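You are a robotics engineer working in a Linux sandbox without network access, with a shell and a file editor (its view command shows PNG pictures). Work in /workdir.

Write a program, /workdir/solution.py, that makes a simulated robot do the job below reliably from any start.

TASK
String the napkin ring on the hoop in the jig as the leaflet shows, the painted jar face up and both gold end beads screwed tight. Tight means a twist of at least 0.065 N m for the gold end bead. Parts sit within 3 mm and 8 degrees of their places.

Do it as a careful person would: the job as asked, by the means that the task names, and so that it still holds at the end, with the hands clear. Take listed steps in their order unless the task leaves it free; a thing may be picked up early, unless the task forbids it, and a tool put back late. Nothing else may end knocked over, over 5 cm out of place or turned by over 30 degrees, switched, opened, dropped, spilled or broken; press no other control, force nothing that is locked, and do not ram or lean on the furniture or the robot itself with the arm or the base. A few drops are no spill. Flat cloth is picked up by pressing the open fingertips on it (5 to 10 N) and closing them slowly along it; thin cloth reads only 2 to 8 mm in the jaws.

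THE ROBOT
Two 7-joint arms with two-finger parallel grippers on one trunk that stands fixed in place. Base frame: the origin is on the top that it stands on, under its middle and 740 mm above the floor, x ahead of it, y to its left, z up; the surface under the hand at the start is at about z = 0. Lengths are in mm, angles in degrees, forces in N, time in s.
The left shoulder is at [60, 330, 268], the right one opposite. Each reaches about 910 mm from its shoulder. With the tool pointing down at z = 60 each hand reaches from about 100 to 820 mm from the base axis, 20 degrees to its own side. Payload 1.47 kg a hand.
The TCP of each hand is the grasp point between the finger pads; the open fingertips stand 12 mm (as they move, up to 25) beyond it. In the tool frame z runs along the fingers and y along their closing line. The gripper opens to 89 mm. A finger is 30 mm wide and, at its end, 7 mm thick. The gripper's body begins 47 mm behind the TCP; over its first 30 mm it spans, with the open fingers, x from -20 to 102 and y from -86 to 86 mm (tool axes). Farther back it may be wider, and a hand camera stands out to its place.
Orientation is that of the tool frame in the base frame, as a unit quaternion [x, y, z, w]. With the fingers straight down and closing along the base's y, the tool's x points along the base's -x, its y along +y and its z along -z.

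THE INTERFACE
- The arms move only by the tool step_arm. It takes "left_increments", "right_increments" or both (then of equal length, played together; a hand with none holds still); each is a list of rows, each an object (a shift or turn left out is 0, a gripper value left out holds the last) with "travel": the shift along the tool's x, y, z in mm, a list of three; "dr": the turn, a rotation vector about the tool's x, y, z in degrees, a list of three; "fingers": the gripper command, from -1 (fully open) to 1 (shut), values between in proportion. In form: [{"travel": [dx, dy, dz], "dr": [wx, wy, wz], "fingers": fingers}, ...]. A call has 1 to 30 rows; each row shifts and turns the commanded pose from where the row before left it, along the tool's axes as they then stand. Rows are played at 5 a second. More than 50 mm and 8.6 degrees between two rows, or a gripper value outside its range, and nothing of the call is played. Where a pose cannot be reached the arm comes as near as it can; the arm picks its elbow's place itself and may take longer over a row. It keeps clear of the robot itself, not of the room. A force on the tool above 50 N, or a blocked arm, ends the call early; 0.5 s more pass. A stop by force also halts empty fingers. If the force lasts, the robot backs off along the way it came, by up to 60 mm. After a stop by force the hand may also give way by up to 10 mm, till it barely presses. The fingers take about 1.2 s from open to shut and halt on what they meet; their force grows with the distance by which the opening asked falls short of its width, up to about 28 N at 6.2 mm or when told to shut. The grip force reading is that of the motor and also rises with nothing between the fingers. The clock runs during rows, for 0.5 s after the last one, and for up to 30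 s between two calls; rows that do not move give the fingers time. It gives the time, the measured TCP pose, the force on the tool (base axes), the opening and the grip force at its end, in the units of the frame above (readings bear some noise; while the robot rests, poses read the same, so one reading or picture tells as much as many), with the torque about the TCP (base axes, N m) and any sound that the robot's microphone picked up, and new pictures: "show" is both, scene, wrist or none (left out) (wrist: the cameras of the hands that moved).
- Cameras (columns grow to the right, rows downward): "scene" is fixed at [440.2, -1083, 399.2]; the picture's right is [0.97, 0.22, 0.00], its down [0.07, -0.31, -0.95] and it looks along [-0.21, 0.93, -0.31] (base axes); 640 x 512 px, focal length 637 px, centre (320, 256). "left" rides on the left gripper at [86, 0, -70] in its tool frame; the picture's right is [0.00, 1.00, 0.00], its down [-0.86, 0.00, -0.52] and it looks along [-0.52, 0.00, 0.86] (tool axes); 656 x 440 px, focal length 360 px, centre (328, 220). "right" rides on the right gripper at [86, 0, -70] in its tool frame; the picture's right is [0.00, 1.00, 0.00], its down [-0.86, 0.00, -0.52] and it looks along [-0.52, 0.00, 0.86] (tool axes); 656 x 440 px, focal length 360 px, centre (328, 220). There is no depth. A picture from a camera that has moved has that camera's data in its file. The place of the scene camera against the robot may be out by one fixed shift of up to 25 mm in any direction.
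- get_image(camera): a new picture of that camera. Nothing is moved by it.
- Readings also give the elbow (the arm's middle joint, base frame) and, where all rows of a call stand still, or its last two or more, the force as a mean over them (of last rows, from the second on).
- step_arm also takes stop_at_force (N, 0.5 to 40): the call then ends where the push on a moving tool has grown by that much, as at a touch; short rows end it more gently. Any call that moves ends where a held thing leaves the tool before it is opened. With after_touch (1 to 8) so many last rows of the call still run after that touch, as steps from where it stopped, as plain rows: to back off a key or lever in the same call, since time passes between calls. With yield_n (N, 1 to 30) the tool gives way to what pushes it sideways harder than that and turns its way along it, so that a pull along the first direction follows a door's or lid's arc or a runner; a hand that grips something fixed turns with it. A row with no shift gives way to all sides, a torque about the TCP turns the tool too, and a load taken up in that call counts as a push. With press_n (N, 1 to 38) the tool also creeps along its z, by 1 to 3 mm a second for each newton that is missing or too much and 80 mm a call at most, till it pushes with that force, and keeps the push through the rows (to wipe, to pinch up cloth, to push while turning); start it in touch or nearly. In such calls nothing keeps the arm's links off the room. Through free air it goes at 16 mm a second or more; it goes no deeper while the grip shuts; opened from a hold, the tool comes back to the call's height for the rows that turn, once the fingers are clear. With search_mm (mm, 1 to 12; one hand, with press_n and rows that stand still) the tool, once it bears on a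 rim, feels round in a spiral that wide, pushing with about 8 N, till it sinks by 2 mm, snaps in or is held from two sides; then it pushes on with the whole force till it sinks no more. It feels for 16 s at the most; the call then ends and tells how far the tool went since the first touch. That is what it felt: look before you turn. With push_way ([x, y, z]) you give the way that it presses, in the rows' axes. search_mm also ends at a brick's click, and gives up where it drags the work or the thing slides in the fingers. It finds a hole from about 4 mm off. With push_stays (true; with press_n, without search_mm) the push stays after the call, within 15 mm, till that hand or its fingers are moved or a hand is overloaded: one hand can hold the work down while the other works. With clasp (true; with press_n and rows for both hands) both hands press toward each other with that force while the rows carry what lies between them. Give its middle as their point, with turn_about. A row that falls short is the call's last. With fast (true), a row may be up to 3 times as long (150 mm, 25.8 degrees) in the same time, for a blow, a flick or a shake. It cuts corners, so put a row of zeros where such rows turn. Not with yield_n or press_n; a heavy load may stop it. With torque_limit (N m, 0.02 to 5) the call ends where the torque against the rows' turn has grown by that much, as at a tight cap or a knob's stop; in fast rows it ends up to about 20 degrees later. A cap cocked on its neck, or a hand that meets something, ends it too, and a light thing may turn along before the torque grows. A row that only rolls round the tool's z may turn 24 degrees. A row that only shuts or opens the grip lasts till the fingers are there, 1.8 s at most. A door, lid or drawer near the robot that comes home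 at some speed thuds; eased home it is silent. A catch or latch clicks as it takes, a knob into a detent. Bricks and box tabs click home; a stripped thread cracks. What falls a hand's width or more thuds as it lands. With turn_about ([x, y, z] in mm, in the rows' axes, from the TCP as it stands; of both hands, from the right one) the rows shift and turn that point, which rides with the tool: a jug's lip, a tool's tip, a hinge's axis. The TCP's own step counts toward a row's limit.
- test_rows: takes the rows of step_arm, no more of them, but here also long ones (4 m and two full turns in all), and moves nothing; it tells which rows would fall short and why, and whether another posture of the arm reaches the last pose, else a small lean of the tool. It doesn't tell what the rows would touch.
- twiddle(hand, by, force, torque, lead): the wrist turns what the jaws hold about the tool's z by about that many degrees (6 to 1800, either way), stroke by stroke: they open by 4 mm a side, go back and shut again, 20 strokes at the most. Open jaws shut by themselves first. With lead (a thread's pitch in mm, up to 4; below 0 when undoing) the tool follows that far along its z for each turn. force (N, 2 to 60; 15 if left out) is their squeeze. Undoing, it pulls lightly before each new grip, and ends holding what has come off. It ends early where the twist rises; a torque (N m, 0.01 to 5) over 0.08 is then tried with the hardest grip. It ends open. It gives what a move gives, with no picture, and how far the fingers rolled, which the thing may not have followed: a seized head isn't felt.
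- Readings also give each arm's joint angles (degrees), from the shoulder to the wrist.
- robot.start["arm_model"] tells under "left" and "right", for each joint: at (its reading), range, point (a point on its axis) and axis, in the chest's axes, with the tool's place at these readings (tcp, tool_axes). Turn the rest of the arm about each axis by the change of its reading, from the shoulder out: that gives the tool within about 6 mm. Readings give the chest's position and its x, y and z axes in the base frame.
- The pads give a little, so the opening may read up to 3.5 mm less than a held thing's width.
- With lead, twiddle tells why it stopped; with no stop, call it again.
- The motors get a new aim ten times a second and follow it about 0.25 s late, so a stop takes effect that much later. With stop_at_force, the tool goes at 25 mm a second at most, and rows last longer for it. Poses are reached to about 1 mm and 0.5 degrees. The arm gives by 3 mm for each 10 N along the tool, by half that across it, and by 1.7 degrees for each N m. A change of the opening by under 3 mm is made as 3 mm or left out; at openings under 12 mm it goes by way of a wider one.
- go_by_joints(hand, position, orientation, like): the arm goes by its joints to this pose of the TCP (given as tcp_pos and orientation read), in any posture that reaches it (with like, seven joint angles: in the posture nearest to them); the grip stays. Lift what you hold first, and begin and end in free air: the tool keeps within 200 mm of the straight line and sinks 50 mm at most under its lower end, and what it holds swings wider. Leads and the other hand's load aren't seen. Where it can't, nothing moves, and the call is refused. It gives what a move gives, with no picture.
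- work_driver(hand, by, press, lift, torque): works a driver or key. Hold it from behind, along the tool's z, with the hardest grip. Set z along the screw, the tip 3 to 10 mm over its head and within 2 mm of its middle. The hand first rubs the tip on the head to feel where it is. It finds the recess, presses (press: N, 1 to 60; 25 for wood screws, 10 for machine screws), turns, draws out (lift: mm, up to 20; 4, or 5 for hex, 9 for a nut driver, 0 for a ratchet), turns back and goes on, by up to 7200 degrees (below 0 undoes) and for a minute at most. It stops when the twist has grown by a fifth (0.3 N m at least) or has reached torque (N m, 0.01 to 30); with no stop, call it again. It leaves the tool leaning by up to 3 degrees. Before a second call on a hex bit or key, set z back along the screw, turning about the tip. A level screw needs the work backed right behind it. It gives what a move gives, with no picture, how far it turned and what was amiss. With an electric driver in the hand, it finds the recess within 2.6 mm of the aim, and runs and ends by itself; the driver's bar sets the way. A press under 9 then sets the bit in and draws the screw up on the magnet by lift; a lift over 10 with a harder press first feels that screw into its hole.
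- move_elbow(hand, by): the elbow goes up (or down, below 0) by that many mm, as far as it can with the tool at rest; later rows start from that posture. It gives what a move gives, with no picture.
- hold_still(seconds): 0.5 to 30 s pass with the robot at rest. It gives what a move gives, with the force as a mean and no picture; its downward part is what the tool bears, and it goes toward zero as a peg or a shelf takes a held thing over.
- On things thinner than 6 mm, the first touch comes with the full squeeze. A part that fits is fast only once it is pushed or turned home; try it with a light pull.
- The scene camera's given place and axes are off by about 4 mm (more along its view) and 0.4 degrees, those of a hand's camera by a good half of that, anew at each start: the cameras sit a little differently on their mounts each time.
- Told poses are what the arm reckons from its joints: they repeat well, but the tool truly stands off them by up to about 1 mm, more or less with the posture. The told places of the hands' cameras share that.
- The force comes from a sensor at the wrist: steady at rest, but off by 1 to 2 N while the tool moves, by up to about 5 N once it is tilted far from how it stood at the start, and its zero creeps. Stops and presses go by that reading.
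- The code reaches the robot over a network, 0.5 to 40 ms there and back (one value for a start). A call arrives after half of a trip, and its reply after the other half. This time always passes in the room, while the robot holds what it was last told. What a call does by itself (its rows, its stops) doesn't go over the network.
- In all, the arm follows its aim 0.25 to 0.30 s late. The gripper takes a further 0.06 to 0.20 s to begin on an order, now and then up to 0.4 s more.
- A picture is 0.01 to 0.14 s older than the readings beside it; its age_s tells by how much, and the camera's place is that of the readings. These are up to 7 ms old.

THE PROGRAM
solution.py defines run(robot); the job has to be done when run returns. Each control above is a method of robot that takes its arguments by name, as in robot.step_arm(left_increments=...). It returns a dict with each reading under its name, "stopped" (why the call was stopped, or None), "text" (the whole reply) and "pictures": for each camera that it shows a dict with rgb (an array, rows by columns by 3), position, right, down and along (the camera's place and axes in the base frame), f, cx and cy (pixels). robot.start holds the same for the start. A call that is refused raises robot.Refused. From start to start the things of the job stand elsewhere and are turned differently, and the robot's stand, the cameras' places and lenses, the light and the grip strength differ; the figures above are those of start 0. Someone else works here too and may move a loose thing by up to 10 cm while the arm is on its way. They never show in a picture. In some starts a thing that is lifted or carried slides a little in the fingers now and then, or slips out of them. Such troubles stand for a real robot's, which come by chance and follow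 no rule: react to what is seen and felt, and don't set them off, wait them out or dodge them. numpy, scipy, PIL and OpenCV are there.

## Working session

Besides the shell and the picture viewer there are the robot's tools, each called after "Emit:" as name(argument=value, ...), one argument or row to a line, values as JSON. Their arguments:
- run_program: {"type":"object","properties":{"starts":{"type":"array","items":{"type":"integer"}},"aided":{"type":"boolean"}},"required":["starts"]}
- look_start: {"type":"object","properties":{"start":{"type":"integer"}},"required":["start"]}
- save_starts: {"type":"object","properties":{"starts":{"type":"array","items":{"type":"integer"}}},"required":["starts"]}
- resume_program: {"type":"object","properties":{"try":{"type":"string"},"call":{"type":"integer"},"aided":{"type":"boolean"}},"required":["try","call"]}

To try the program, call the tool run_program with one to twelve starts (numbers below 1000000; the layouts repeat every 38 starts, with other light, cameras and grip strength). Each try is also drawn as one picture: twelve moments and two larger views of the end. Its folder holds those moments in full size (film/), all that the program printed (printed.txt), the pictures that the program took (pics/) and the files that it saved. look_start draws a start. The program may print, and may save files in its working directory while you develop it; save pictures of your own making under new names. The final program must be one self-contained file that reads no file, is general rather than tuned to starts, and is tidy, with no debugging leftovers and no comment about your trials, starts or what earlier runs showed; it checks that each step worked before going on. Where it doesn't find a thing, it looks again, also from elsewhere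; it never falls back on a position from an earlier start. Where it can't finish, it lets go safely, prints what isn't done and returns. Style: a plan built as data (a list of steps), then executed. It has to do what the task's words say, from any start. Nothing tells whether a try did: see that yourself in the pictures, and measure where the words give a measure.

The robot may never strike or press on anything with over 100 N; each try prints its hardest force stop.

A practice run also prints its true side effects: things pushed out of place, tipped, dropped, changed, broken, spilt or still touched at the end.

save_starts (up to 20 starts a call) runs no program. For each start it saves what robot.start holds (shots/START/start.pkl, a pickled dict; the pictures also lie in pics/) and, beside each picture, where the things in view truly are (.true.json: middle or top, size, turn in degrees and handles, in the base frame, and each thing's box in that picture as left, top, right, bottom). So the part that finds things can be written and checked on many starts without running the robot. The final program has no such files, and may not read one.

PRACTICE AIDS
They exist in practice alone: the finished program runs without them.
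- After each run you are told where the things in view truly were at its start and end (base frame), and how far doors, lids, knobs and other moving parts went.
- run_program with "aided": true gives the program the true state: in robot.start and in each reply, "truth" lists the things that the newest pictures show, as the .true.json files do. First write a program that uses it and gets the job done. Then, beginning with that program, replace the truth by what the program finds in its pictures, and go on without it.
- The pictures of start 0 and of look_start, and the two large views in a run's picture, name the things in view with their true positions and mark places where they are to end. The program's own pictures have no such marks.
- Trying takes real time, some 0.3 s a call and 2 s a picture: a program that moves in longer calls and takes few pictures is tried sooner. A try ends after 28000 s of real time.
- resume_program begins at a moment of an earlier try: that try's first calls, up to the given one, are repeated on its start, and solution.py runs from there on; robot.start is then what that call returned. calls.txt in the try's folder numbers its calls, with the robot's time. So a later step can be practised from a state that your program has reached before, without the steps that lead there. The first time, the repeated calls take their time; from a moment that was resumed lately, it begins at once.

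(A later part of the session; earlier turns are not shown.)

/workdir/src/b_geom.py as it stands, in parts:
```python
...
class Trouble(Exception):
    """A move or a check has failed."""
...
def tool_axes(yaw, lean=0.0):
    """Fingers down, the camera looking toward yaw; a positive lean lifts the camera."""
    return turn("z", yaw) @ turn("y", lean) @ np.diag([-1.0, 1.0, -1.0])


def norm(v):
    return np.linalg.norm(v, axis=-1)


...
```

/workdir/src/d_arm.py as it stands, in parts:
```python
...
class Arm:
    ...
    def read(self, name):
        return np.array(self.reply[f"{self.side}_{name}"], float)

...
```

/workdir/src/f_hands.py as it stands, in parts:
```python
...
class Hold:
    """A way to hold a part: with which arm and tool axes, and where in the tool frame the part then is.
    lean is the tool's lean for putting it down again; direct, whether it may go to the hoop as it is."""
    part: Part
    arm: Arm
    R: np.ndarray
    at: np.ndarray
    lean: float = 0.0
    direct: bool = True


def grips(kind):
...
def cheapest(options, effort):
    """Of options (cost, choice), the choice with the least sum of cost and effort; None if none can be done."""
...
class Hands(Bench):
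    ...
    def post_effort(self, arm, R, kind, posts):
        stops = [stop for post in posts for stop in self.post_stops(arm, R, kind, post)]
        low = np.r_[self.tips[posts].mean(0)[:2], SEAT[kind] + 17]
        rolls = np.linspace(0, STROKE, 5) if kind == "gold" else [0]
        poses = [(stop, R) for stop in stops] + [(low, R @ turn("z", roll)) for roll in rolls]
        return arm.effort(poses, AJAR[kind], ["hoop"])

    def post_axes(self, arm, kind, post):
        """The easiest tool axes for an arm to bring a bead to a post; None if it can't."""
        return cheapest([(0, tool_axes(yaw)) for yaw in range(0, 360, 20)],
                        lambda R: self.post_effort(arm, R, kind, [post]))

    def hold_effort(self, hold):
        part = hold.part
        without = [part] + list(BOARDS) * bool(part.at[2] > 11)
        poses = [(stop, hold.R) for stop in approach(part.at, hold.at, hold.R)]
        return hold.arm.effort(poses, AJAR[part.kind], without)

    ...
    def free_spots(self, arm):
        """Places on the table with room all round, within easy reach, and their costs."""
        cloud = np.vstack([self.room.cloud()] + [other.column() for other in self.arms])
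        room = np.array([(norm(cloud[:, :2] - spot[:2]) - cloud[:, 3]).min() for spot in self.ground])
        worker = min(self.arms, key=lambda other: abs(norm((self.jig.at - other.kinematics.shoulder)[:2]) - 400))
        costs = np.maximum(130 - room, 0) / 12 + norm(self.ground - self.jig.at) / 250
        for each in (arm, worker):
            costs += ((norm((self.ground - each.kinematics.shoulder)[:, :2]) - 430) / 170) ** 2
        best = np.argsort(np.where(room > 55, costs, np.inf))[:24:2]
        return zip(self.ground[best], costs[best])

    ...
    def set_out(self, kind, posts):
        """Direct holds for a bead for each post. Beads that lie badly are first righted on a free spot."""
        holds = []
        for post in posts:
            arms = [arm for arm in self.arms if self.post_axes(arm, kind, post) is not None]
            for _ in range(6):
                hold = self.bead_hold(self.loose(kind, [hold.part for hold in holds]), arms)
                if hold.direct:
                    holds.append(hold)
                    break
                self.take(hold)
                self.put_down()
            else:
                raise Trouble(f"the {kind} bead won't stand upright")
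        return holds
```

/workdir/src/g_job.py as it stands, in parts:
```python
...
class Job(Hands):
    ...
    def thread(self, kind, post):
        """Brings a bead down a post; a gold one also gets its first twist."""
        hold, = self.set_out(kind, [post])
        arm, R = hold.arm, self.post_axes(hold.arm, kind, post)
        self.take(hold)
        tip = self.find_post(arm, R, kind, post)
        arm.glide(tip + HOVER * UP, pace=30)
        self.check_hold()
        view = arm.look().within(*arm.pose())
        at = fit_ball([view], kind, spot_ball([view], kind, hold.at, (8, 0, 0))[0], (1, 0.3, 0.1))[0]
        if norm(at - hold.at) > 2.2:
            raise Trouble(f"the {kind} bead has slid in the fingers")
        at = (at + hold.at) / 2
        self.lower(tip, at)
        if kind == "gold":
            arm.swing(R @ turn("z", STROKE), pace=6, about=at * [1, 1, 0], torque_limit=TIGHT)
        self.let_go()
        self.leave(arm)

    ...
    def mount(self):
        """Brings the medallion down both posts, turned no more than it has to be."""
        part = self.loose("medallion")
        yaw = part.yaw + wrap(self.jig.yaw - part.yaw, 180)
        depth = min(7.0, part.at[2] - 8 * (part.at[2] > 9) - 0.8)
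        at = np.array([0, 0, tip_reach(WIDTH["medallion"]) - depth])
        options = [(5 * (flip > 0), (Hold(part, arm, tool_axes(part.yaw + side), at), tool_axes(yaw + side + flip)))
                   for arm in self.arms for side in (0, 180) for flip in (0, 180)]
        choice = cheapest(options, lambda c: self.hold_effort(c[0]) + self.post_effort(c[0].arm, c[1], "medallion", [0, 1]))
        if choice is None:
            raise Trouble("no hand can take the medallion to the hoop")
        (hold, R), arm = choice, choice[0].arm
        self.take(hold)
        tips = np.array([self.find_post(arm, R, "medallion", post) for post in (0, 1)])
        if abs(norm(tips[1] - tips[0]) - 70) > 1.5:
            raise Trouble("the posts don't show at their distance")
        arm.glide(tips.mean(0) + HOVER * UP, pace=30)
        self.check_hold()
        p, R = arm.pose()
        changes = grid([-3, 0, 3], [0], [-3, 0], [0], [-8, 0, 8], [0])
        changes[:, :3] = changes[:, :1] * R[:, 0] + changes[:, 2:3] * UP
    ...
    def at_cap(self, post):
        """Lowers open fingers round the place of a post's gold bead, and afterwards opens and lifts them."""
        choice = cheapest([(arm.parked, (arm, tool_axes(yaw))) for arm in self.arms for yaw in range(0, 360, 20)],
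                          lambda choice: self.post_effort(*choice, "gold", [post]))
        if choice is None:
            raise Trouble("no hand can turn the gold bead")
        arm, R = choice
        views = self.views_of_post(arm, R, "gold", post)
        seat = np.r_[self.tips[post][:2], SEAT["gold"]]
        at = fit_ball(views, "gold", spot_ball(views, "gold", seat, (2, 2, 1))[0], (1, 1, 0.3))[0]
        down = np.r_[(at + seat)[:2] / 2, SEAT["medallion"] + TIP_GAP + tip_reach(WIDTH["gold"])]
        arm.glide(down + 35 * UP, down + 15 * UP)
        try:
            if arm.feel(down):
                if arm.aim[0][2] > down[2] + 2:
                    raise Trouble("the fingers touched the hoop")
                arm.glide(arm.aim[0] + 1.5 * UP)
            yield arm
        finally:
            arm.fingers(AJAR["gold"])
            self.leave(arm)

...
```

```bash
cd /workdir; python - <<'E'
def sub(f,*pairs):
    s=open(f).read()
    for a,b in pairs:
        assert s.count(a)>=1,(f,a)
        s=s.replace(a,b)
    open(f,'w').write(s)
sub('src/f_hands.py',
('''    def post_axes(self, arm, kind, post):
        """The easiest tool axes for an arm to bring a bead to a post; None if it can't."""
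        return cheapest([(0, tool_axes(yaw)) for yaw in range(0, 360, 20)],
                        lambda R: self.post_effort(arm, R, kind, [post]))
''','''    def post_axes(self, kind, post):
        """For each arm that is fit to bring a bead to a post, the easiest tool axes for that."""
        axes = tool_axes(np.arange(0, 360, 20))
        efforts = np.array([[self.post_effort(arm, R, kind, [post]) for R in axes] for arm in self.arms])
        if np.isinf(efforts.min()):
            raise Trouble("no hand can get at the post")
        return {arm: axes[np.argmin(row)] for arm, row in zip(self.arms, efforts) if row.min() < efforts.min() + 3}
'''),
("            arms = [arm for arm in self.arms if self.post_axes(arm, kind, post) is not None]\n","            arms = self.post_axes(kind, post)\n"),
('''                if hold.direct:
                    holds.append(hold)
''','''                if hold.direct:
                    hold.goal = arms[hold.arm]
                    holds.append(hold)
'''),
('''    lean is the tool's lean for putting it down again; direct, whether it may go to the hoop as it is."""''','''    lean is the tool's lean for putting it down again; direct, whether it may go to the hoop as it is,
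    and goal the tool axes for that."""'''),
("    direct: bool = True\n","    direct: bool = True\n    goal: np.ndarray = None\n"),
('''        worker = min(self.arms, key=lambda other: abs(norm((self.jig.at - other.kinematics.shoulder)[:2]) - 400))
''','''        worker = min(self.arms, key=lambda other: abs(norm((self.jig.at - other.kinematics.shoulder)[:2]) - 450))
'''))
sub('src/g_job.py',("arm, R = hold.arm, self.post_axes(hold.arm, kind, post)","arm, R = hold.arm, hold.goal"),
('''        choice = cheapest([(arm.parked, (arm, tool_axes(yaw))) for arm in self.arms for yaw in range(0, 360, 20)],
                          lambda choice: self.post_effort(*choice, "gold", [post]))
        if choice is None:
            raise Trouble("no hand can turn the gold bead")
        arm, R = choice
''','''        arm, R = min(self.post_axes("gold", post).items(), key=lambda choice: choice[0].parked)
'''),
('''        options = [(5 * (flip > 0), (Hold(part, arm, tool_axes(part.yaw + side), at), tool_axes(yaw + side + flip)))
                   for arm in self.arms for side in (0, 180) for flip in (0, 180)]
        choice = cheapest(options, lambda c: self.hold_effort(c[0]) + self.post_effort(c[0].arm, c[1], "medallion", [0, 1]))
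        if choice is None:
            raise Trouble("no hand can take the medallion to the hoop")
        (hold, R), arm = choice, choice[0].arm
''','''        options = [(5 * (flip > 0), Hold(part, arm, tool_axes(part.yaw + side), at, goal=tool_axes(yaw + side + flip)))
                   for arm in self.arms for side in (0, 180) for flip in (0, 180)]
        hold = cheapest(options, lambda hold: self.hold_effort(hold) + self.post_effort(hold.arm, hold.goal, "medallion", [0, 1]))
        if hold is None:
            raise Trouble("no hand can take the medallion to the hoop")
        arm, R = hold.arm, hold.goal
'''))
E
(timeout 250 python -u dry.py 11 v > /tmp/d11.txt; cut -c1-220 /tmp/d11.txt | head -24) & (timeout 250 python -u dry.py 25 v > /tmp/d25.txt); wait;  cut -c1-220 /tmp/d25.txt | head -24
```

```text
  take gold [ 249.  -447.     5.4] right y165/l-12 False eff 1.4
  noway there is no clear way for the arm right [148. 145.  56.] y40/l-24 [100.  14. -19. 138. -45.  15. -96.] -> [ 33. 150.  94.] y-0/l-37 [-14. -43. 115. 118.   4.  51. -78.]
  take gold [ 284.  -406.     6.4] right y118/l-5 False eff 2.1
  take gold [460.  186.    6.4] right y164/l-5 False eff 1.1
  take blue [  32. -203.    8.] left y-75/l0 True eff 5.2
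  take blue [87.  4.  8.] left y60/l60 False eff 3.3
  noway there is no clear way for the arm left [ 98. -60.  75.] y100/l-37 [ 81.  27.   2. 108.   1.  82.   3.] -> [111.  45.  66.] y60/l60 [ 44.  38. -18. 166. -82. -72. -24.]
thread a blue bead on the second post: there is no clear way for the arm
  take blue [87.  4.  8.] left y-60/l60 False eff 3.6
  take blue [496. 330.   8.] left y-180/l0 True eff 0.3
  take white [ 108.  -164.    16.4] left y134/l0 False eff 2.1
  take white [496.  330.    8.4] left y-45/l-5 False eff 0.3
  take white [496. 330.   8.] left y-180/l0 True eff 0.3
  take white [ 194. -166.   22.] left y60/l0 True eff 1.3
lay the medallion over both posts: no hand can take the medallion to the hoop
lay the medallion over both posts: no hand can take the medallion to the hoop
lay the medallion over both posts: no hand can take the medallion to the hoop
lay the medallion over both posts: no hand can take the medallion to the hoop
lay the medallion over both posts: no hand can take the medallion to the hoop
lay the medallion over both posts: no hand can take the medallion to the hoop
lay the medallion over both posts: no hand can take the medallion to the hoop
lay the medallion over both posts: no hand can take the medallion to the hoop
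lay the medallion over both posts: no hand can take the medallion to the hoop
lay the medallion over both posts: no hand can take the medallion to the hoop
  take gold [ 204.  -309.     5.4] left y-135/l-12 False eff 2.6
  take blue [ 147. -250.    8.] left y-150/l-5 False eff 3.2
  take blue [478. 294.   8.] left y-180/l0 True eff 0.3
  take blue [124. -46.   8.] left y-180/l0 True eff 1.7
  take white [ 125. -204.    8.] left y-150/l0 True eff 1.2
  take white [ 223. -199.    8.] left y-105/l0 True eff 1.8
  take medallion [ 339. -398.   24.] right y128/l0 True eff 0.9
  take gold [ 440.  -482.     5.4] right y-180/l0 False eff 0.3
  take gold [226.   78.    5.4] left y-180/l0 True eff 0.4
  take gold [460.  150.    5.4] left y-180/l0 True eff 0.3
25 ok 36s via0=42 route_s=25 legs=367 pics=109 via1=36 takes=10 worst=3 via2=10 via3=4 post left=6 post right=23   [6 beads]
```

```bash
cd /workdir && ls && cat mk.sh && wc -l src/*
```

```text
crop.py
dry.py
dv.py
grip.py
kin0.py
ld.py
ld2.py
lg.py
lib0.py
mast.py
mk.sh
mont.py
pics
runs
shots
sm.sh
solution.py
src
start0
t_a.py
t_b.py
t_ball.py
t_c.py
t_cal.py
t_cal2.py
t_col.py
t_cov.py
t_d.py
t_dim.py
t_e.py
t_f.py
t_find.py
t_g.py
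t_h.py
t_hole.py
t_i.py
t_leaf.py
t_med.py
t_moves.py
t_old.py
t_old2.py
t_ortho.py
t_plan.py
t_stat.py
tab.py
v
#!/bin/bash
cd /workdir/src; cat a_head.py b_geom.py c1_view.py c2_find.py c3_close.py d_arm.py e_bench.py f_hands.py g_job.py "$@" > ../solution.py
   16 src/a_head.py
  244 src/b_geom.py
  159 src/c1_view.py
  172 src/c2_find.py
  132 src/c3_close.py
    3 src/c_stub.py
  278 src/d_arm.py
  234 src/e_bench.py
  229 src/f_hands.py
  248 src/g_job.py
   64 src/k_test.py
   15 src/x1.py
   19 src/x2.py
   11 src/x3.py
   24 src/x4.py
    9 src/x5.py
   17 src/x6.py
   10 src/x7.py
   60 src/x_lib.py
   94 src/z_dev.py
   21 src/z_survey.py
 2059 total
```

```bash
cd /workdir && cat src/a_head.py src/b_geom.py
```

```text
"""Strings the napkin ring on the hoop in its jig: on each post a blue bead, a white bead,
then the jar medallion over both, then a gold end bead screwed tight on each.

Lengths are in mm, angles in degrees, forces in N, all in the robot's base frame.
"""
import copy
import functools
import itertools
from contextlib import contextmanager, suppress
from dataclasses import dataclass

import cv2
import numpy as np
from scipy import ndimage
from scipy.spatial.transform import Rotation


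# ---------------------------------------------------------------- geometry

UP = np.array([0.0, 0.0, 1.0])


class Trouble(Exception):
    """A move or a check has failed."""


def turn(axis, degrees):
    """Rotation matrix, or a stack of them, about the x, y or z axis."""
    a = np.radians(np.asarray(degrees, float))
    i, j = {"x": (1, 2), "y": (2, 0), "z": (0, 1)}[axis]
    R = np.tile(np.eye(3), a.shape + (1, 1))
    R[..., i, i] = R[..., j, j] = np.cos(a)
    R[..., j, i] = np.sin(a)
    R[..., i, j] = -np.sin(a)
    return R


def tool_axes(yaw, lean=0.0):
    """Fingers down, the camera looking toward yaw; a positive lean lifts the camera."""
    return turn("z", yaw) @ turn("y", lean) @ np.diag([-1.0, 1.0, -1.0])


def norm(v):
    return np.linalg.norm(v, axis=-1)


def unit(v):
    return v / np.maximum(norm(v), 1e-9)[..., None]


def wrap(degrees, period=360.0):
    return (degrees + period / 2) % period - period / 2


def heading(v):
    return np.degrees(np.arctan2(v[1], v[0]))


def angle(a, b):
    return np.degrees(np.arccos(np.clip(np.sum(unit(a) * unit(b), -1), -1, 1)))


def grid(*axes):
    """All points of a grid, one a row."""
    return np.stack(np.meshgrid(*axes, indexing="ij"), -1).reshape(-1, len(axes)).astype(float)


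def ring(count):
    """Unit vectors round the z axis."""
    return turn("z", np.arange(count) * 360.0 / count)[:, :, 0]


def all_ways(count):
    """Unit vectors spread evenly over the sphere."""
    z = 1 - (2 * np.arange(count) + 1) / count
    return turn("z", np.arange(count) * 137.508)[:, :, 0] * np.sqrt(1 - z * z)[:, None] + np.outer(z, UP)


@dataclass
class Frame:
    """Where a thing stands: a point of it and its turn about the vertical."""
    at: np.ndarray
    yaw: float

    def place(self, local):
        return self.at + np.asarray(local, float) @ turn("z", self.yaw).T

    def local(self, points):
        return (np.asarray(points, float) - self.at) @ turn("z", self.yaw)


# ---------------------------------------------------------------- the arm's build

UPPER_ARM = np.array([52.5, 0.0, 293.0])
FOREARM = np.array([-77.5, 0.0, 342.5])
WRIST = np.array([-76.0, 0.0, 246.7])
# Balls (x, y, z, radius) that fill each link, in the frame that Kinematics.frames gives for it.
LINKS = [np.array(link, float) for link in (
    [[0, 0, 0, 56], [0, 76, 0, 50], [0, 76, 55, 50], [0, 76, 110, 50], [0, 0, 110, 54], [0, 0, 165, 50]],
    [[15, -15, 220, 52], [52, 0, 293, 52], [52, -60, 293, 50]],
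    [[-40, -60, 40, 48], [-77, -40, 90, 50], [-77, 0, 130, 48], [-77, 0, 175, 46]],
    [[0, 20, -120, 46], [0, 42, -80, 44], [0, 42, -40, 44], [0, 42, 0, 46]],
    [[0, 0, 0, 46], [-38, 0, 0, 46], [-76, 0, -10, 48], [-76, 0, 30, 44], [-76, 0, 70, 44]])]
OPEN = 88.8


def tip_reach(opening):
    """How far the fingertips stand beyond the TCP."""
    return float(np.interp(opening, [0, 13, 22, 31, 44, 55, 67, 78, OPEN],
                           [24.3, 25.3, 25.4, 24.9, 23.6, 21.9, 19.5, 16.4, 12.4]))


def hand_boxes(opening):
    """The gripper with its camera as boxes (low corner, high corner) in the tool frame."""
    pad, tip = opening / 2, tip_reach(opening)
    boxes = [((-16, -pad - 46, -70), (16, pad + 46, tip - 56)),
             ((-24, -53, -100), (24, 53, -45)),
             ((-38, -54, -160), (38, 54, -80)),
             ((-55, -20, -130), (-20, 20, -82)),
             ((20, -16, -125), (104, 16, -50))]
    for thick, top, end in ((7, tip - 12, tip), (13.5, tip - 38, tip - 12), (30, tip - 58, tip - 38)):
        boxes += [((-15, pad, top), (15, pad + thick, end)), ((-15, -pad - thick, top), (15, -pad, end))]
    return np.array(boxes, float)


class Kinematics:
    """Forward and inverse kinematics of one arm."""

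    def __init__(self, start, side):
        model = start["arm_model"][side]
        self.shoulder = np.add(model["point"][0], start["chest position"])
        sign = np.sign(model["axis"][0][2])
        self.signs = np.array([sign, 1, sign, 1, sign, 1, sign])
        self.range = np.array(model["range"], float)

    def frames(self, q):
        """Origin and axes of each link, from the shoulder to the wrist, for joint angles q (one set or many)."""
        q = np.asarray(q, float) * self.signs
        root = turn("z", q[..., 0]) @ turn("y", q[..., 1])
        upper = root @ turn("z", q[..., 2])
        fore = upper @ turn("y", q[..., 3])
        fork = fore @ turn("z", q[..., 4])
        elbow = self.shoulder + upper @ UPPER_ARM
        wrist = elbow + fore @ FOREARM
        return [(self.shoulder, root), (self.shoulder, upper), (elbow, fore), (wrist, fork),
                (wrist, fork @ turn("y", q[..., 5]))]

    def forward(self, q):
        """The TCP and the tool's axes in a posture."""
        wrist, hand = self.frames(q)[-1]
        return wrist + hand @ WRIST, hand @ turn("z", q[6] * self.signs[6] + 180)

    def links(self, q):
        """Balls that fill the arm in a posture, from the shoulder to the gripper."""
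        return np.vstack([np.column_stack([at + link[:, :3] * [1, self.signs[0], 1] @ axes.T, link[:, 3]])
                          for (at, axes), link in zip(self.frames(q), LINKS)])

    def inverse(self, p, R):
        """Postures that reach a pose, found in closed form for each of many last joint angles."""
        q7 = np.arange(-165.0, 166.0, 3.0)
        hand = R @ turn("z", -q7 - 180)
        span = p - hand @ WRIST - self.shoulder
        bend = (norm(span) ** 2 - norm(UPPER_ARM) ** 2 - norm(FOREARM) ** 2) / (2 * norm(UPPER_ARM) * norm(FOREARM))
        q7, hand, span, bend = (a[np.abs(bend) < 0.97] for a in (q7, hand, span, bend))
        q4 = np.degrees(np.arccos(bend)) + angle(UPPER_ARM, FOREARM)
        knee = turn("y", q4)
        line, side = unit(UPPER_ARM + knee @ FOREARM), np.broadcast_to([0.0, 1.0, 0.0], span.shape)
        rest = np.stack([line, np.cross(side, line), side], 1)
        fore = np.einsum("nij,nj->ni", rest, knee[:, :, 2])
        # The elbow swings round the shoulder-wrist line till the forearm is square to the wrist's hinge.
        line, hinge = unit(span), hand[:, :, 1]
        along = np.sum(line * hinge, 1)
        across = hinge - along[:, None] * line
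        swing = -fore[:, 0] * along / (fore[:, 1] * np.maximum(norm(across), 1e-9))
        found = []
        for way in (1, -1):
            aside = way * np.sqrt(np.clip(1 - swing ** 2, 0, 1))
            out = swing[:, None] * unit(across) + aside[:, None] * np.cross(line, unit(across))
            upper = np.stack([line, out, np.cross(line, out)], -1) @ rest
            W = np.swapaxes(upper @ knee, 1, 2) @ hand
            q = np.degrees([np.arctan2(upper[:, 1, 2], upper[:, 0, 2]), np.arccos(np.clip(upper[:, 2, 2], -1, 1)),
                            np.arctan2(upper[:, 2, 1], -upper[:, 2, 0]), np.radians(q4),
                            np.arctan2(-W[:, 0, 1], W[:, 1, 1]), np.arctan2(-W[:, 2, 0], W[:, 2, 2]),
                            np.radians(q7)]).T[np.abs(swing) <= 1]
            found += [q, wrap(q * [1, -1, 1, 1, 1, 1, 1] + [180, 0, 180, 0, 0, 0, 0])]
        q = np.vstack(found) * self.signs
        return q[self.slack(q).min(1) > 4]

    def slack(self, q):
        return np.minimum(q - self.range[:, 0], self.range[:, 1] - q)

    def strain(self, q):
        """How awkward postures are: elbow low, links twisted, wrist flipped, joints near their ends."""
        _, _, (elbow, _), (wrist, _), _ = self.frames(q)
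        line = unit(wrist - self.shoulder)
        out = elbow - self.shoulder
        out = unit(out - np.sum(out * line, -1)[..., None] * line)
        swing = angle(out, UP - line[..., 2:] * line)
        tight = np.clip(1 - self.slack(q) / [25, 25, 25, 18, 25, 25, 45], 0, 1)
        flipped = np.clip((np.abs(q[..., 4]) - 80) / 40, 0, 1)
        return (swing / 30) ** 2 + (q[..., 2] / 90) ** 2 + (q[..., 4] / 90) ** 2 + 4 * flipped + 3 * (tight ** 2).sum(-1)


# ---------------------------------------------------------------- what is in the way

def balls(points, radius):
    points = np.reshape(points, (-1, 3))
    return np.column_stack([points, np.full(len(points), float(radius))])


def block(low, high, radius):
    """Balls that line the inside of a box."""
    low, high = np.add(low, radius), np.subtract(high, radius)
    points = grid(*[np.linspace(a, b, int(np.ceil((b - a) / (1.2 * radius))) + 1) for a, b in zip(low, high)])
    return points[(np.isclose(points, low) | np.isclose(points, high)).any(1)]


def rod(a, b, radius):
    return balls(np.linspace(a, b, int(norm(np.subtract(b, a)) / radius) + 2), radius)


def trunk():
    """The camera mast between the arms, with its foot and bracket."""
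    foot = np.vstack([ring(36) * 44 + z * UP for z in (6, 15, 25, 35)] + [ring(18) * 30 + z * UP for z in (50, 70)])
    return np.vstack([balls(foot, 9), balls(block((-110, -27, 82), (82, 27, 98), 8), 13),
                      rod((0, 0, 98), (-150, 0, 700), 26)])


class Room:
    """Obstacles as balls (x, y, z, radius), by name; a level that the hand keeps over; whether things may have moved."""

    def __init__(self):
        self.things = {"trunk": trunk()}
        self.level, self.stale = 0.0, True

    def cloud(self, without=()):
        return np.vstack([points for name, points in self.things.items() if name not in without])


def hand_gap(cloud, p, R, boxes, level=0.0):
    """Least distances of the hand at a pose from the obstacles and from the level below."""
    middle, half = boxes.mean(1), (boxes[:, 1] - boxes[:, 0]) / 2
    height = (p[2] + middle @ R[2] - half @ np.abs(R[2])).min() - level
    local = (cloud[:, :3] - p) @ R
    near = (np.abs(local - [30, 0, -65]) < np.add([120, 135, 135], cloud[:, 3:])).all(1)
    outside = np.maximum(np.abs(local[near, None] - middle) - half, 0)
    gaps = np.sqrt(np.einsum("ijk,ijk->ij", outside, outside).min(1, initial=1e6)) - cloud[near, 3]
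    return gaps.min(initial=40.0), height


def ball_gap(a, b):
    squares = (a[:, :3] ** 2).sum(1)[:, None] + (b[:, :3] ** 2).sum(1) - 2 * a[:, :3] @ b[:, :3].T
    return (np.sqrt(np.maximum(squares, 0)) - a[:, 3:] - b[:, 3]).min()


def in_sight(cloud, eye, point, margin):
    """Whether the line of sight to a point passes all obstacles by a margin, but for its last stretch."""
    way, length = unit(eye - point), norm(eye - point)
    along = np.clip((cloud[:, :3] - point) @ way, 14, length)
    return (norm(cloud[:, :3] - point - along[:, None] * way) - cloud[:, 3]).min() > margin
```

```bash
cd /workdir && cat src/d_arm.py
```

```text
# ---------------------------------------------------------------- moving an arm

LEG = np.array([30, 30, 40, 30, 45, 45, 70])  # the most that each joint turns in one move
SWEEP = np.array([11, 11, 6, 9, 4, 5, 2])  # about how far a degree of each joint moves the arm
REST = np.array([-110, 8, 60, 62, 0, 110, 0.0])  # a posture that leaves the other arm most room
TUCKED = np.array([0, -30, 0, 125, 0, 85, 0])  # a posture with the hand high and drawn in
CARE = [(20, 0.15), (8, 0.03)]  # margins for a route, and how fast they are to be gained from a tight end


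def find_route(start, goal, spare, somewhere):
    """Postures from start to goal with spare(q) > 0 all along the straight moves between them, or None.
    Two trees of ways grow from the ends, toward each other and toward postures drawn by somewhere()."""
    def advance(a, b):
        """The share of the way from a to b that is free."""
        length, done, step = np.abs(b - a) @ SWEEP, 0, 8
        while done < length:
            room = spare(a + (b - a) * min((done + step) / length, 1))
            if room < 0:
                return done / length
            done, step = done + step, 8 + min(room, 25)
        return 1

    def grow(tree, target):
        way = min(tree, key=lambda way: np.abs(way[-1] - target) @ SWEEP)
        share = advance(way[-1], target)
        if share > 0:
            tree.append(way + [target if share == 1 else way[-1] + 0.75 * share * (target - way[-1])])
        return share

    trees = [[start]], [[goal]]
    for turns in range(160):
        first, second = trees[turns % 2], trees[1 - turns % 2]
        if (turns == 0 or grow(first, somewhere()) > 0) and grow(second, first[-1][-1]) == 1:
            rest, route = trees[0][-1][1:] + trees[1][-1][-2::-1], [start]
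            while rest:
                index = next((i for i in range(len(rest) - 1, 0, -1) if advance(route[-1], rest[i]) == 1), 0)
                route, rest = route + [rest[index]], rest[index + 1:]
            return route
    return None


class Arm:
    """One arm: free moves by its joints round the obstacles, short moves in straight lines."""

    def __init__(self, robot, side, room):
        self.robot, self.side, self.room = robot, side, room
        self.sign = 1 if side == "left" else -1
        self.kinematics = Kinematics(robot.start, side)
        self.reply = robot.start
        self.aim = self.pose()
        self.load = np.zeros((0, 2, 3))
        self.mount = Mount()
        self.other, self.ready, self.parked = None, False, False
        self.barred, self.mishaps, self.chance = [], [], np.random.default_rng(0)

    def read(self, name):
        return np.array(self.reply[f"{self.side}_{name}"], float)

    def pose(self):
        return self.read("tcp_pos"), Rotation.from_quat(self.read("orientation")).as_matrix()

    def joints(self):
        return self.read("joint angles")

    def opening(self):
        return float(self.read("gripper_width"))

    def boxes(self, opening=None):
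        return np.vstack([hand_boxes(self.opening() if opening is None else opening), self.load])

    def column(self):
        """The stand under the shoulder, with the margin that the robot keeps from it."""
        foot = self.kinematics.shoulder * [1, 1, 0]
        return rod(foot, foot + 200 * UP, 72)

    def body(self, q):
        """The whole arm in a posture, as an obstacle to the other one."""
        p, R = self.kinematics.forward(q)
        hand = balls(p + np.array([[0, 0, -30], [40, 0, -90]]) @ R.T, 90)
        return np.vstack([self.column(), self.kinematics.links(q) + [0, 0, 0, 8], hand])

    def obstacles(self, without=()):
        """What the arm must keep clear of, with the other one at its rest."""
        return np.vstack([self.room.cloud(without), self.other.body(REST if self.other.ready else self.other.joints())])

    def hand_gap(self, p, R, boxes, cloud, level):
        return hand_gap(np.vstack([cloud, self.column()]), p, R, boxes, level)

    def is_barred(self, q):
        """Whether a posture is close to one that the robot has refused."""
        return any(np.abs(q - barred).max() < min(12, 0.7 * np.abs(self.joints() - barred).max() + 0.1)
                   for barred in self.barred)

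    def link_gap(self, q, cloud, boxes):
        """The least distance of the links from obstacles and from the table, and of the wrist and hand from the shoulder."""
        links = self.kinematics.links(q)
        root, wrist = links[:len(LINKS[0])], links[-len(LINKS[-1]) - 2:]
        return min(ball_gap(links, cloud), (links[:, 2] - links[:, 3]).min(), ball_gap(wrist, root),
                   hand_gap(root, *self.kinematics.forward(q), boxes)[0])

    def posture(self, p, R, like=None, opening=OPEN):
        """The easiest posture for a pose that keeps the links clear, and its strain."""
        options = self.kinematics.inverse(p, R)
        strain = self.kinematics.strain(options)
        cost = strain if like is None else strain + (norm(options - like) / 40) ** 2
        cloud, boxes = self.obstacles(), hand_boxes(opening)
        for i in np.argsort(cost)[:40]:
            if strain[i] < 13 and not self.is_barred(options[i]) and self.link_gap(options[i], cloud, boxes) > 8:
                return options[i], strain[i]
        return None, np.inf

    def effort(self, poses, opening, without=()):
        """How awkward and how tight it is to take the hand through these poses; infinite where it can't be done."""
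        cloud, boxes = self.obstacles(without), hand_boxes(opening)
        gap, height = np.min([self.hand_gap(p, R, boxes, cloud, 0) for p, R in poses], 0)
        if gap < -1 or height < 0:
            return np.inf
        last, worst = None, 0
        for p, R in poses:
            q, strain = self.posture(p, R, last, opening)
            if q is None or last is not None and np.abs(q - last).max() > 50:
                return np.inf
            last, worst = q, max(worst, strain)
        span = norm((poses[0][0] - self.kinematics.shoulder)[:2])
        tightness = 12 / max(gap, 1.5) + 10 * max(1.5 - gap, 0)
        return worst + tightness + ((span - 400) / 300) ** 2 + 5 * self.mishaps_near(*poses[0])

    def mishaps_near(self, p, R):
        return sum(norm(p - at) < 60 and angle(R[:, 0], axes[:, 0]) < 25 for at, axes in self.mishaps)

    def gap(self, q, cloud, boxes):
        p, R = self.kinematics.forward(q)
        return min(*self.hand_gap(p, R, boxes, cloud, self.room.level), self.link_gap(q, cloud, boxes) + 6)

    def route(self, goal):
        """Postures from here to the goal, between which straight moves of the joints are clear."""
        start, cloud, boxes = self.joints(), self.obstacles(), self.boxes()
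        ends = [(self.kinematics.forward(q)[0], self.gap(q, cloud, boxes) - 1.5) for q in (start, goal)]
        if ends[1][1] < -0.5:
            raise Trouble("there is no room for the hand")

        def spare(q, margin, slope):
            p = self.kinematics.forward(q)[0]
            needed = min(margin, *(gap + slope * norm(p - end) for end, gap in ends))
            return -1 if self.is_barred(q) else self.gap(q, cloud, boxes) - needed

        def somewhere():
            between = start + self.chance.choice([0, 1, self.chance.random()]) * (goal - start)
            drawn = between + self.chance.random() * (TUCKED - between) * [0, 1, 1, 1, 1, 1, 0]
            return np.clip(drawn + self.chance.normal(0, 0.5 * LEG), *(self.kinematics.range + [6, -6]).T)

        for margin, slope in CARE:
            route = find_route(start, goal, functools.partial(spare, margin=margin, slope=slope), somewhere)
            if route:
                return route
        raise Trouble("there is no clear way for the arm")

    def leg(self, q):
        """One short move of the joints. A posture that the robot refuses or shuns isn't tried again."""
        p, R = self.kinematics.forward(q)
        self.parked = False
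        try:
            self.reply = self.robot.go_by_joints(hand=self.side, position=p.tolist(), like=q.tolist(),
                                                 orientation=Rotation.from_matrix(R).as_quat().tolist())
        except self.robot.Refused:
            self.barred.append(q)
            return False
        arrived = not self.reply["stopped"] and norm(self.pose()[0] - p) < 4
        self.aim = (p, R) if arrived else self.pose()
        if not arrived:
            self.room.stale = True
            raise Trouble(f"the arm was held up ({self.reply['stopped']})")
        if np.abs(self.joints() - q).max() > 15:
            self.barred.append(q)
            return False
        return True

    def spread(self, opening):
        """Sets the opening of the empty hand, first drawing it back to where the fingers have room for that."""
        boxes = np.vstack([hand_boxes(width) for width in np.linspace(opening, self.opening(), 5)])
        cloud, here = self.obstacles(), self.joints()
        if abs(opening - self.opening()) > 2 and self.gap(here, cloud, boxes) < 5:
            p, R = self.aim
            drawn = (self.posture(p + way, R, here)[0] for way in (-70 * R[:, 2], 80 * UP, 160 * UP))
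            self.travel(next((q for q in drawn if q is not None and self.gap(q, cloud, boxes) > 5), REST))
        self.fingers(opening)

    def travel(self, goal, opening=None):
        """Goes to a posture through free air, in legs so short that the robot keeps to the route."""
        if goal is not REST:
            self.other.park()
        if opening:
            self.spread(opening)
        for _ in range(3):
            try:
                path = self.route(goal)
            except Trouble:
                self.mishaps.append(self.kinematics.forward(goal))
                raise
            if all(self.leg(q) for a, b in zip(path, path[1:])
                   for q in np.linspace(a, b, int(np.max(np.abs(b - a) / LEG)) + 2)[1:]):
                return
        self.mishaps.append(self.kinematics.forward(goal))
        raise Trouble("the robot refuses the way")

    def go(self, p, R, opening=None):
        q, _ = self.posture(p, R, opening=opening or self.opening())
        if q is None:
            raise Trouble("the pose is out of reach")
        self.travel(q, opening)

    def park(self):
        if not self.parked:
            self.travel(REST)
            self.ready = self.parked = True

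    def rows(self, stops, pace):
        """Rows that shift the aim through the given points, by at most pace mm a row."""
        (p, R), rows = self.aim, []
        for stop in stops:
            count = int(np.ceil(norm(stop - p) / pace)) or 1
            rows += [{"travel": ((stop - p) @ R / count).tolist()} for _ in range(count)]
            p = stop
        return rows

    def step(self, rows, **options):
        """Plays rows; tells whether they were stopped."""
        self.parked = False
        for first in range(0, len(rows), 30):
            self.reply = self.robot.step_arm(**{f"{self.side}_increments": rows[first:first + 30]}, **options)
            if self.reply["stopped"]:
                return True
        return False

    def shift(self, *stops, pace=20.0, **options):
        """Moves in straight lines without turning; tells whether a touch ended the move."""
        start, R = self.aim
        touched = self.step(self.rows(stops, pace), **options)
        end, here = stops[-1], self.pose()[0]
        if touched or norm(here - end) > 4:
            way = unit(end - start)
            on_line = start + way * ((here - start) @ way)
            end = on_line if norm(on_line - here) < 2.5 else here
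        self.aim = (end, R)
        return touched

    def glide(self, *stops, **options):
        """Moves in straight lines that have to be free."""
        if self.shift(*stops, **options) or norm(self.aim[0] - stops[-1]) > 4:
            raise Trouble(f"the hand was held up ({self.reply['stopped']})")

    def feel(self, stop, pace=1.0):
        """Creeps toward a point; tells whether it touched something on the way."""
        return self.shift(stop, pace=pace, stop_at_force=3)

    def swing(self, goal, pace=6.0, about=(0, 0, 0), **options):
        """Turns the hand to other axes, about a point of the tool frame; tells whether that was stopped."""
        p, R = self.aim
        twist = Rotation.from_matrix(R.T @ goal).as_rotvec(degrees=True)
        count = int(np.ceil(norm(twist) / pace - 1e-6)) or 1
        stopped = self.step([{"dr": (twist / count).tolist()}] * count, turn_about=list(about), **options)
        if stopped:
            done = Rotation.from_matrix(R.T @ self.pose()[1]).as_rotvec() @ unit(twist)
            goal = R @ Rotation.from_rotvec(done * unit(twist)).as_matrix()
        self.aim = (p + (R - goal) @ about, goal)
        return stopped

    def fingers(self, opening):
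        """Sets the opening; zero squeezes what is between the pads."""
        if opening == 0 or abs(opening - self.opening()) > 2:
            self.step([{"fingers": float(np.clip(1 - 2 * opening / OPEN, -1, 1))}, {}])

    def picture(self):
        return self.robot.get_image(camera=self.side)["pictures"][self.side]

    def look(self):
        return self.mount.view(self.picture(), *self.pose(), self.opening())
```

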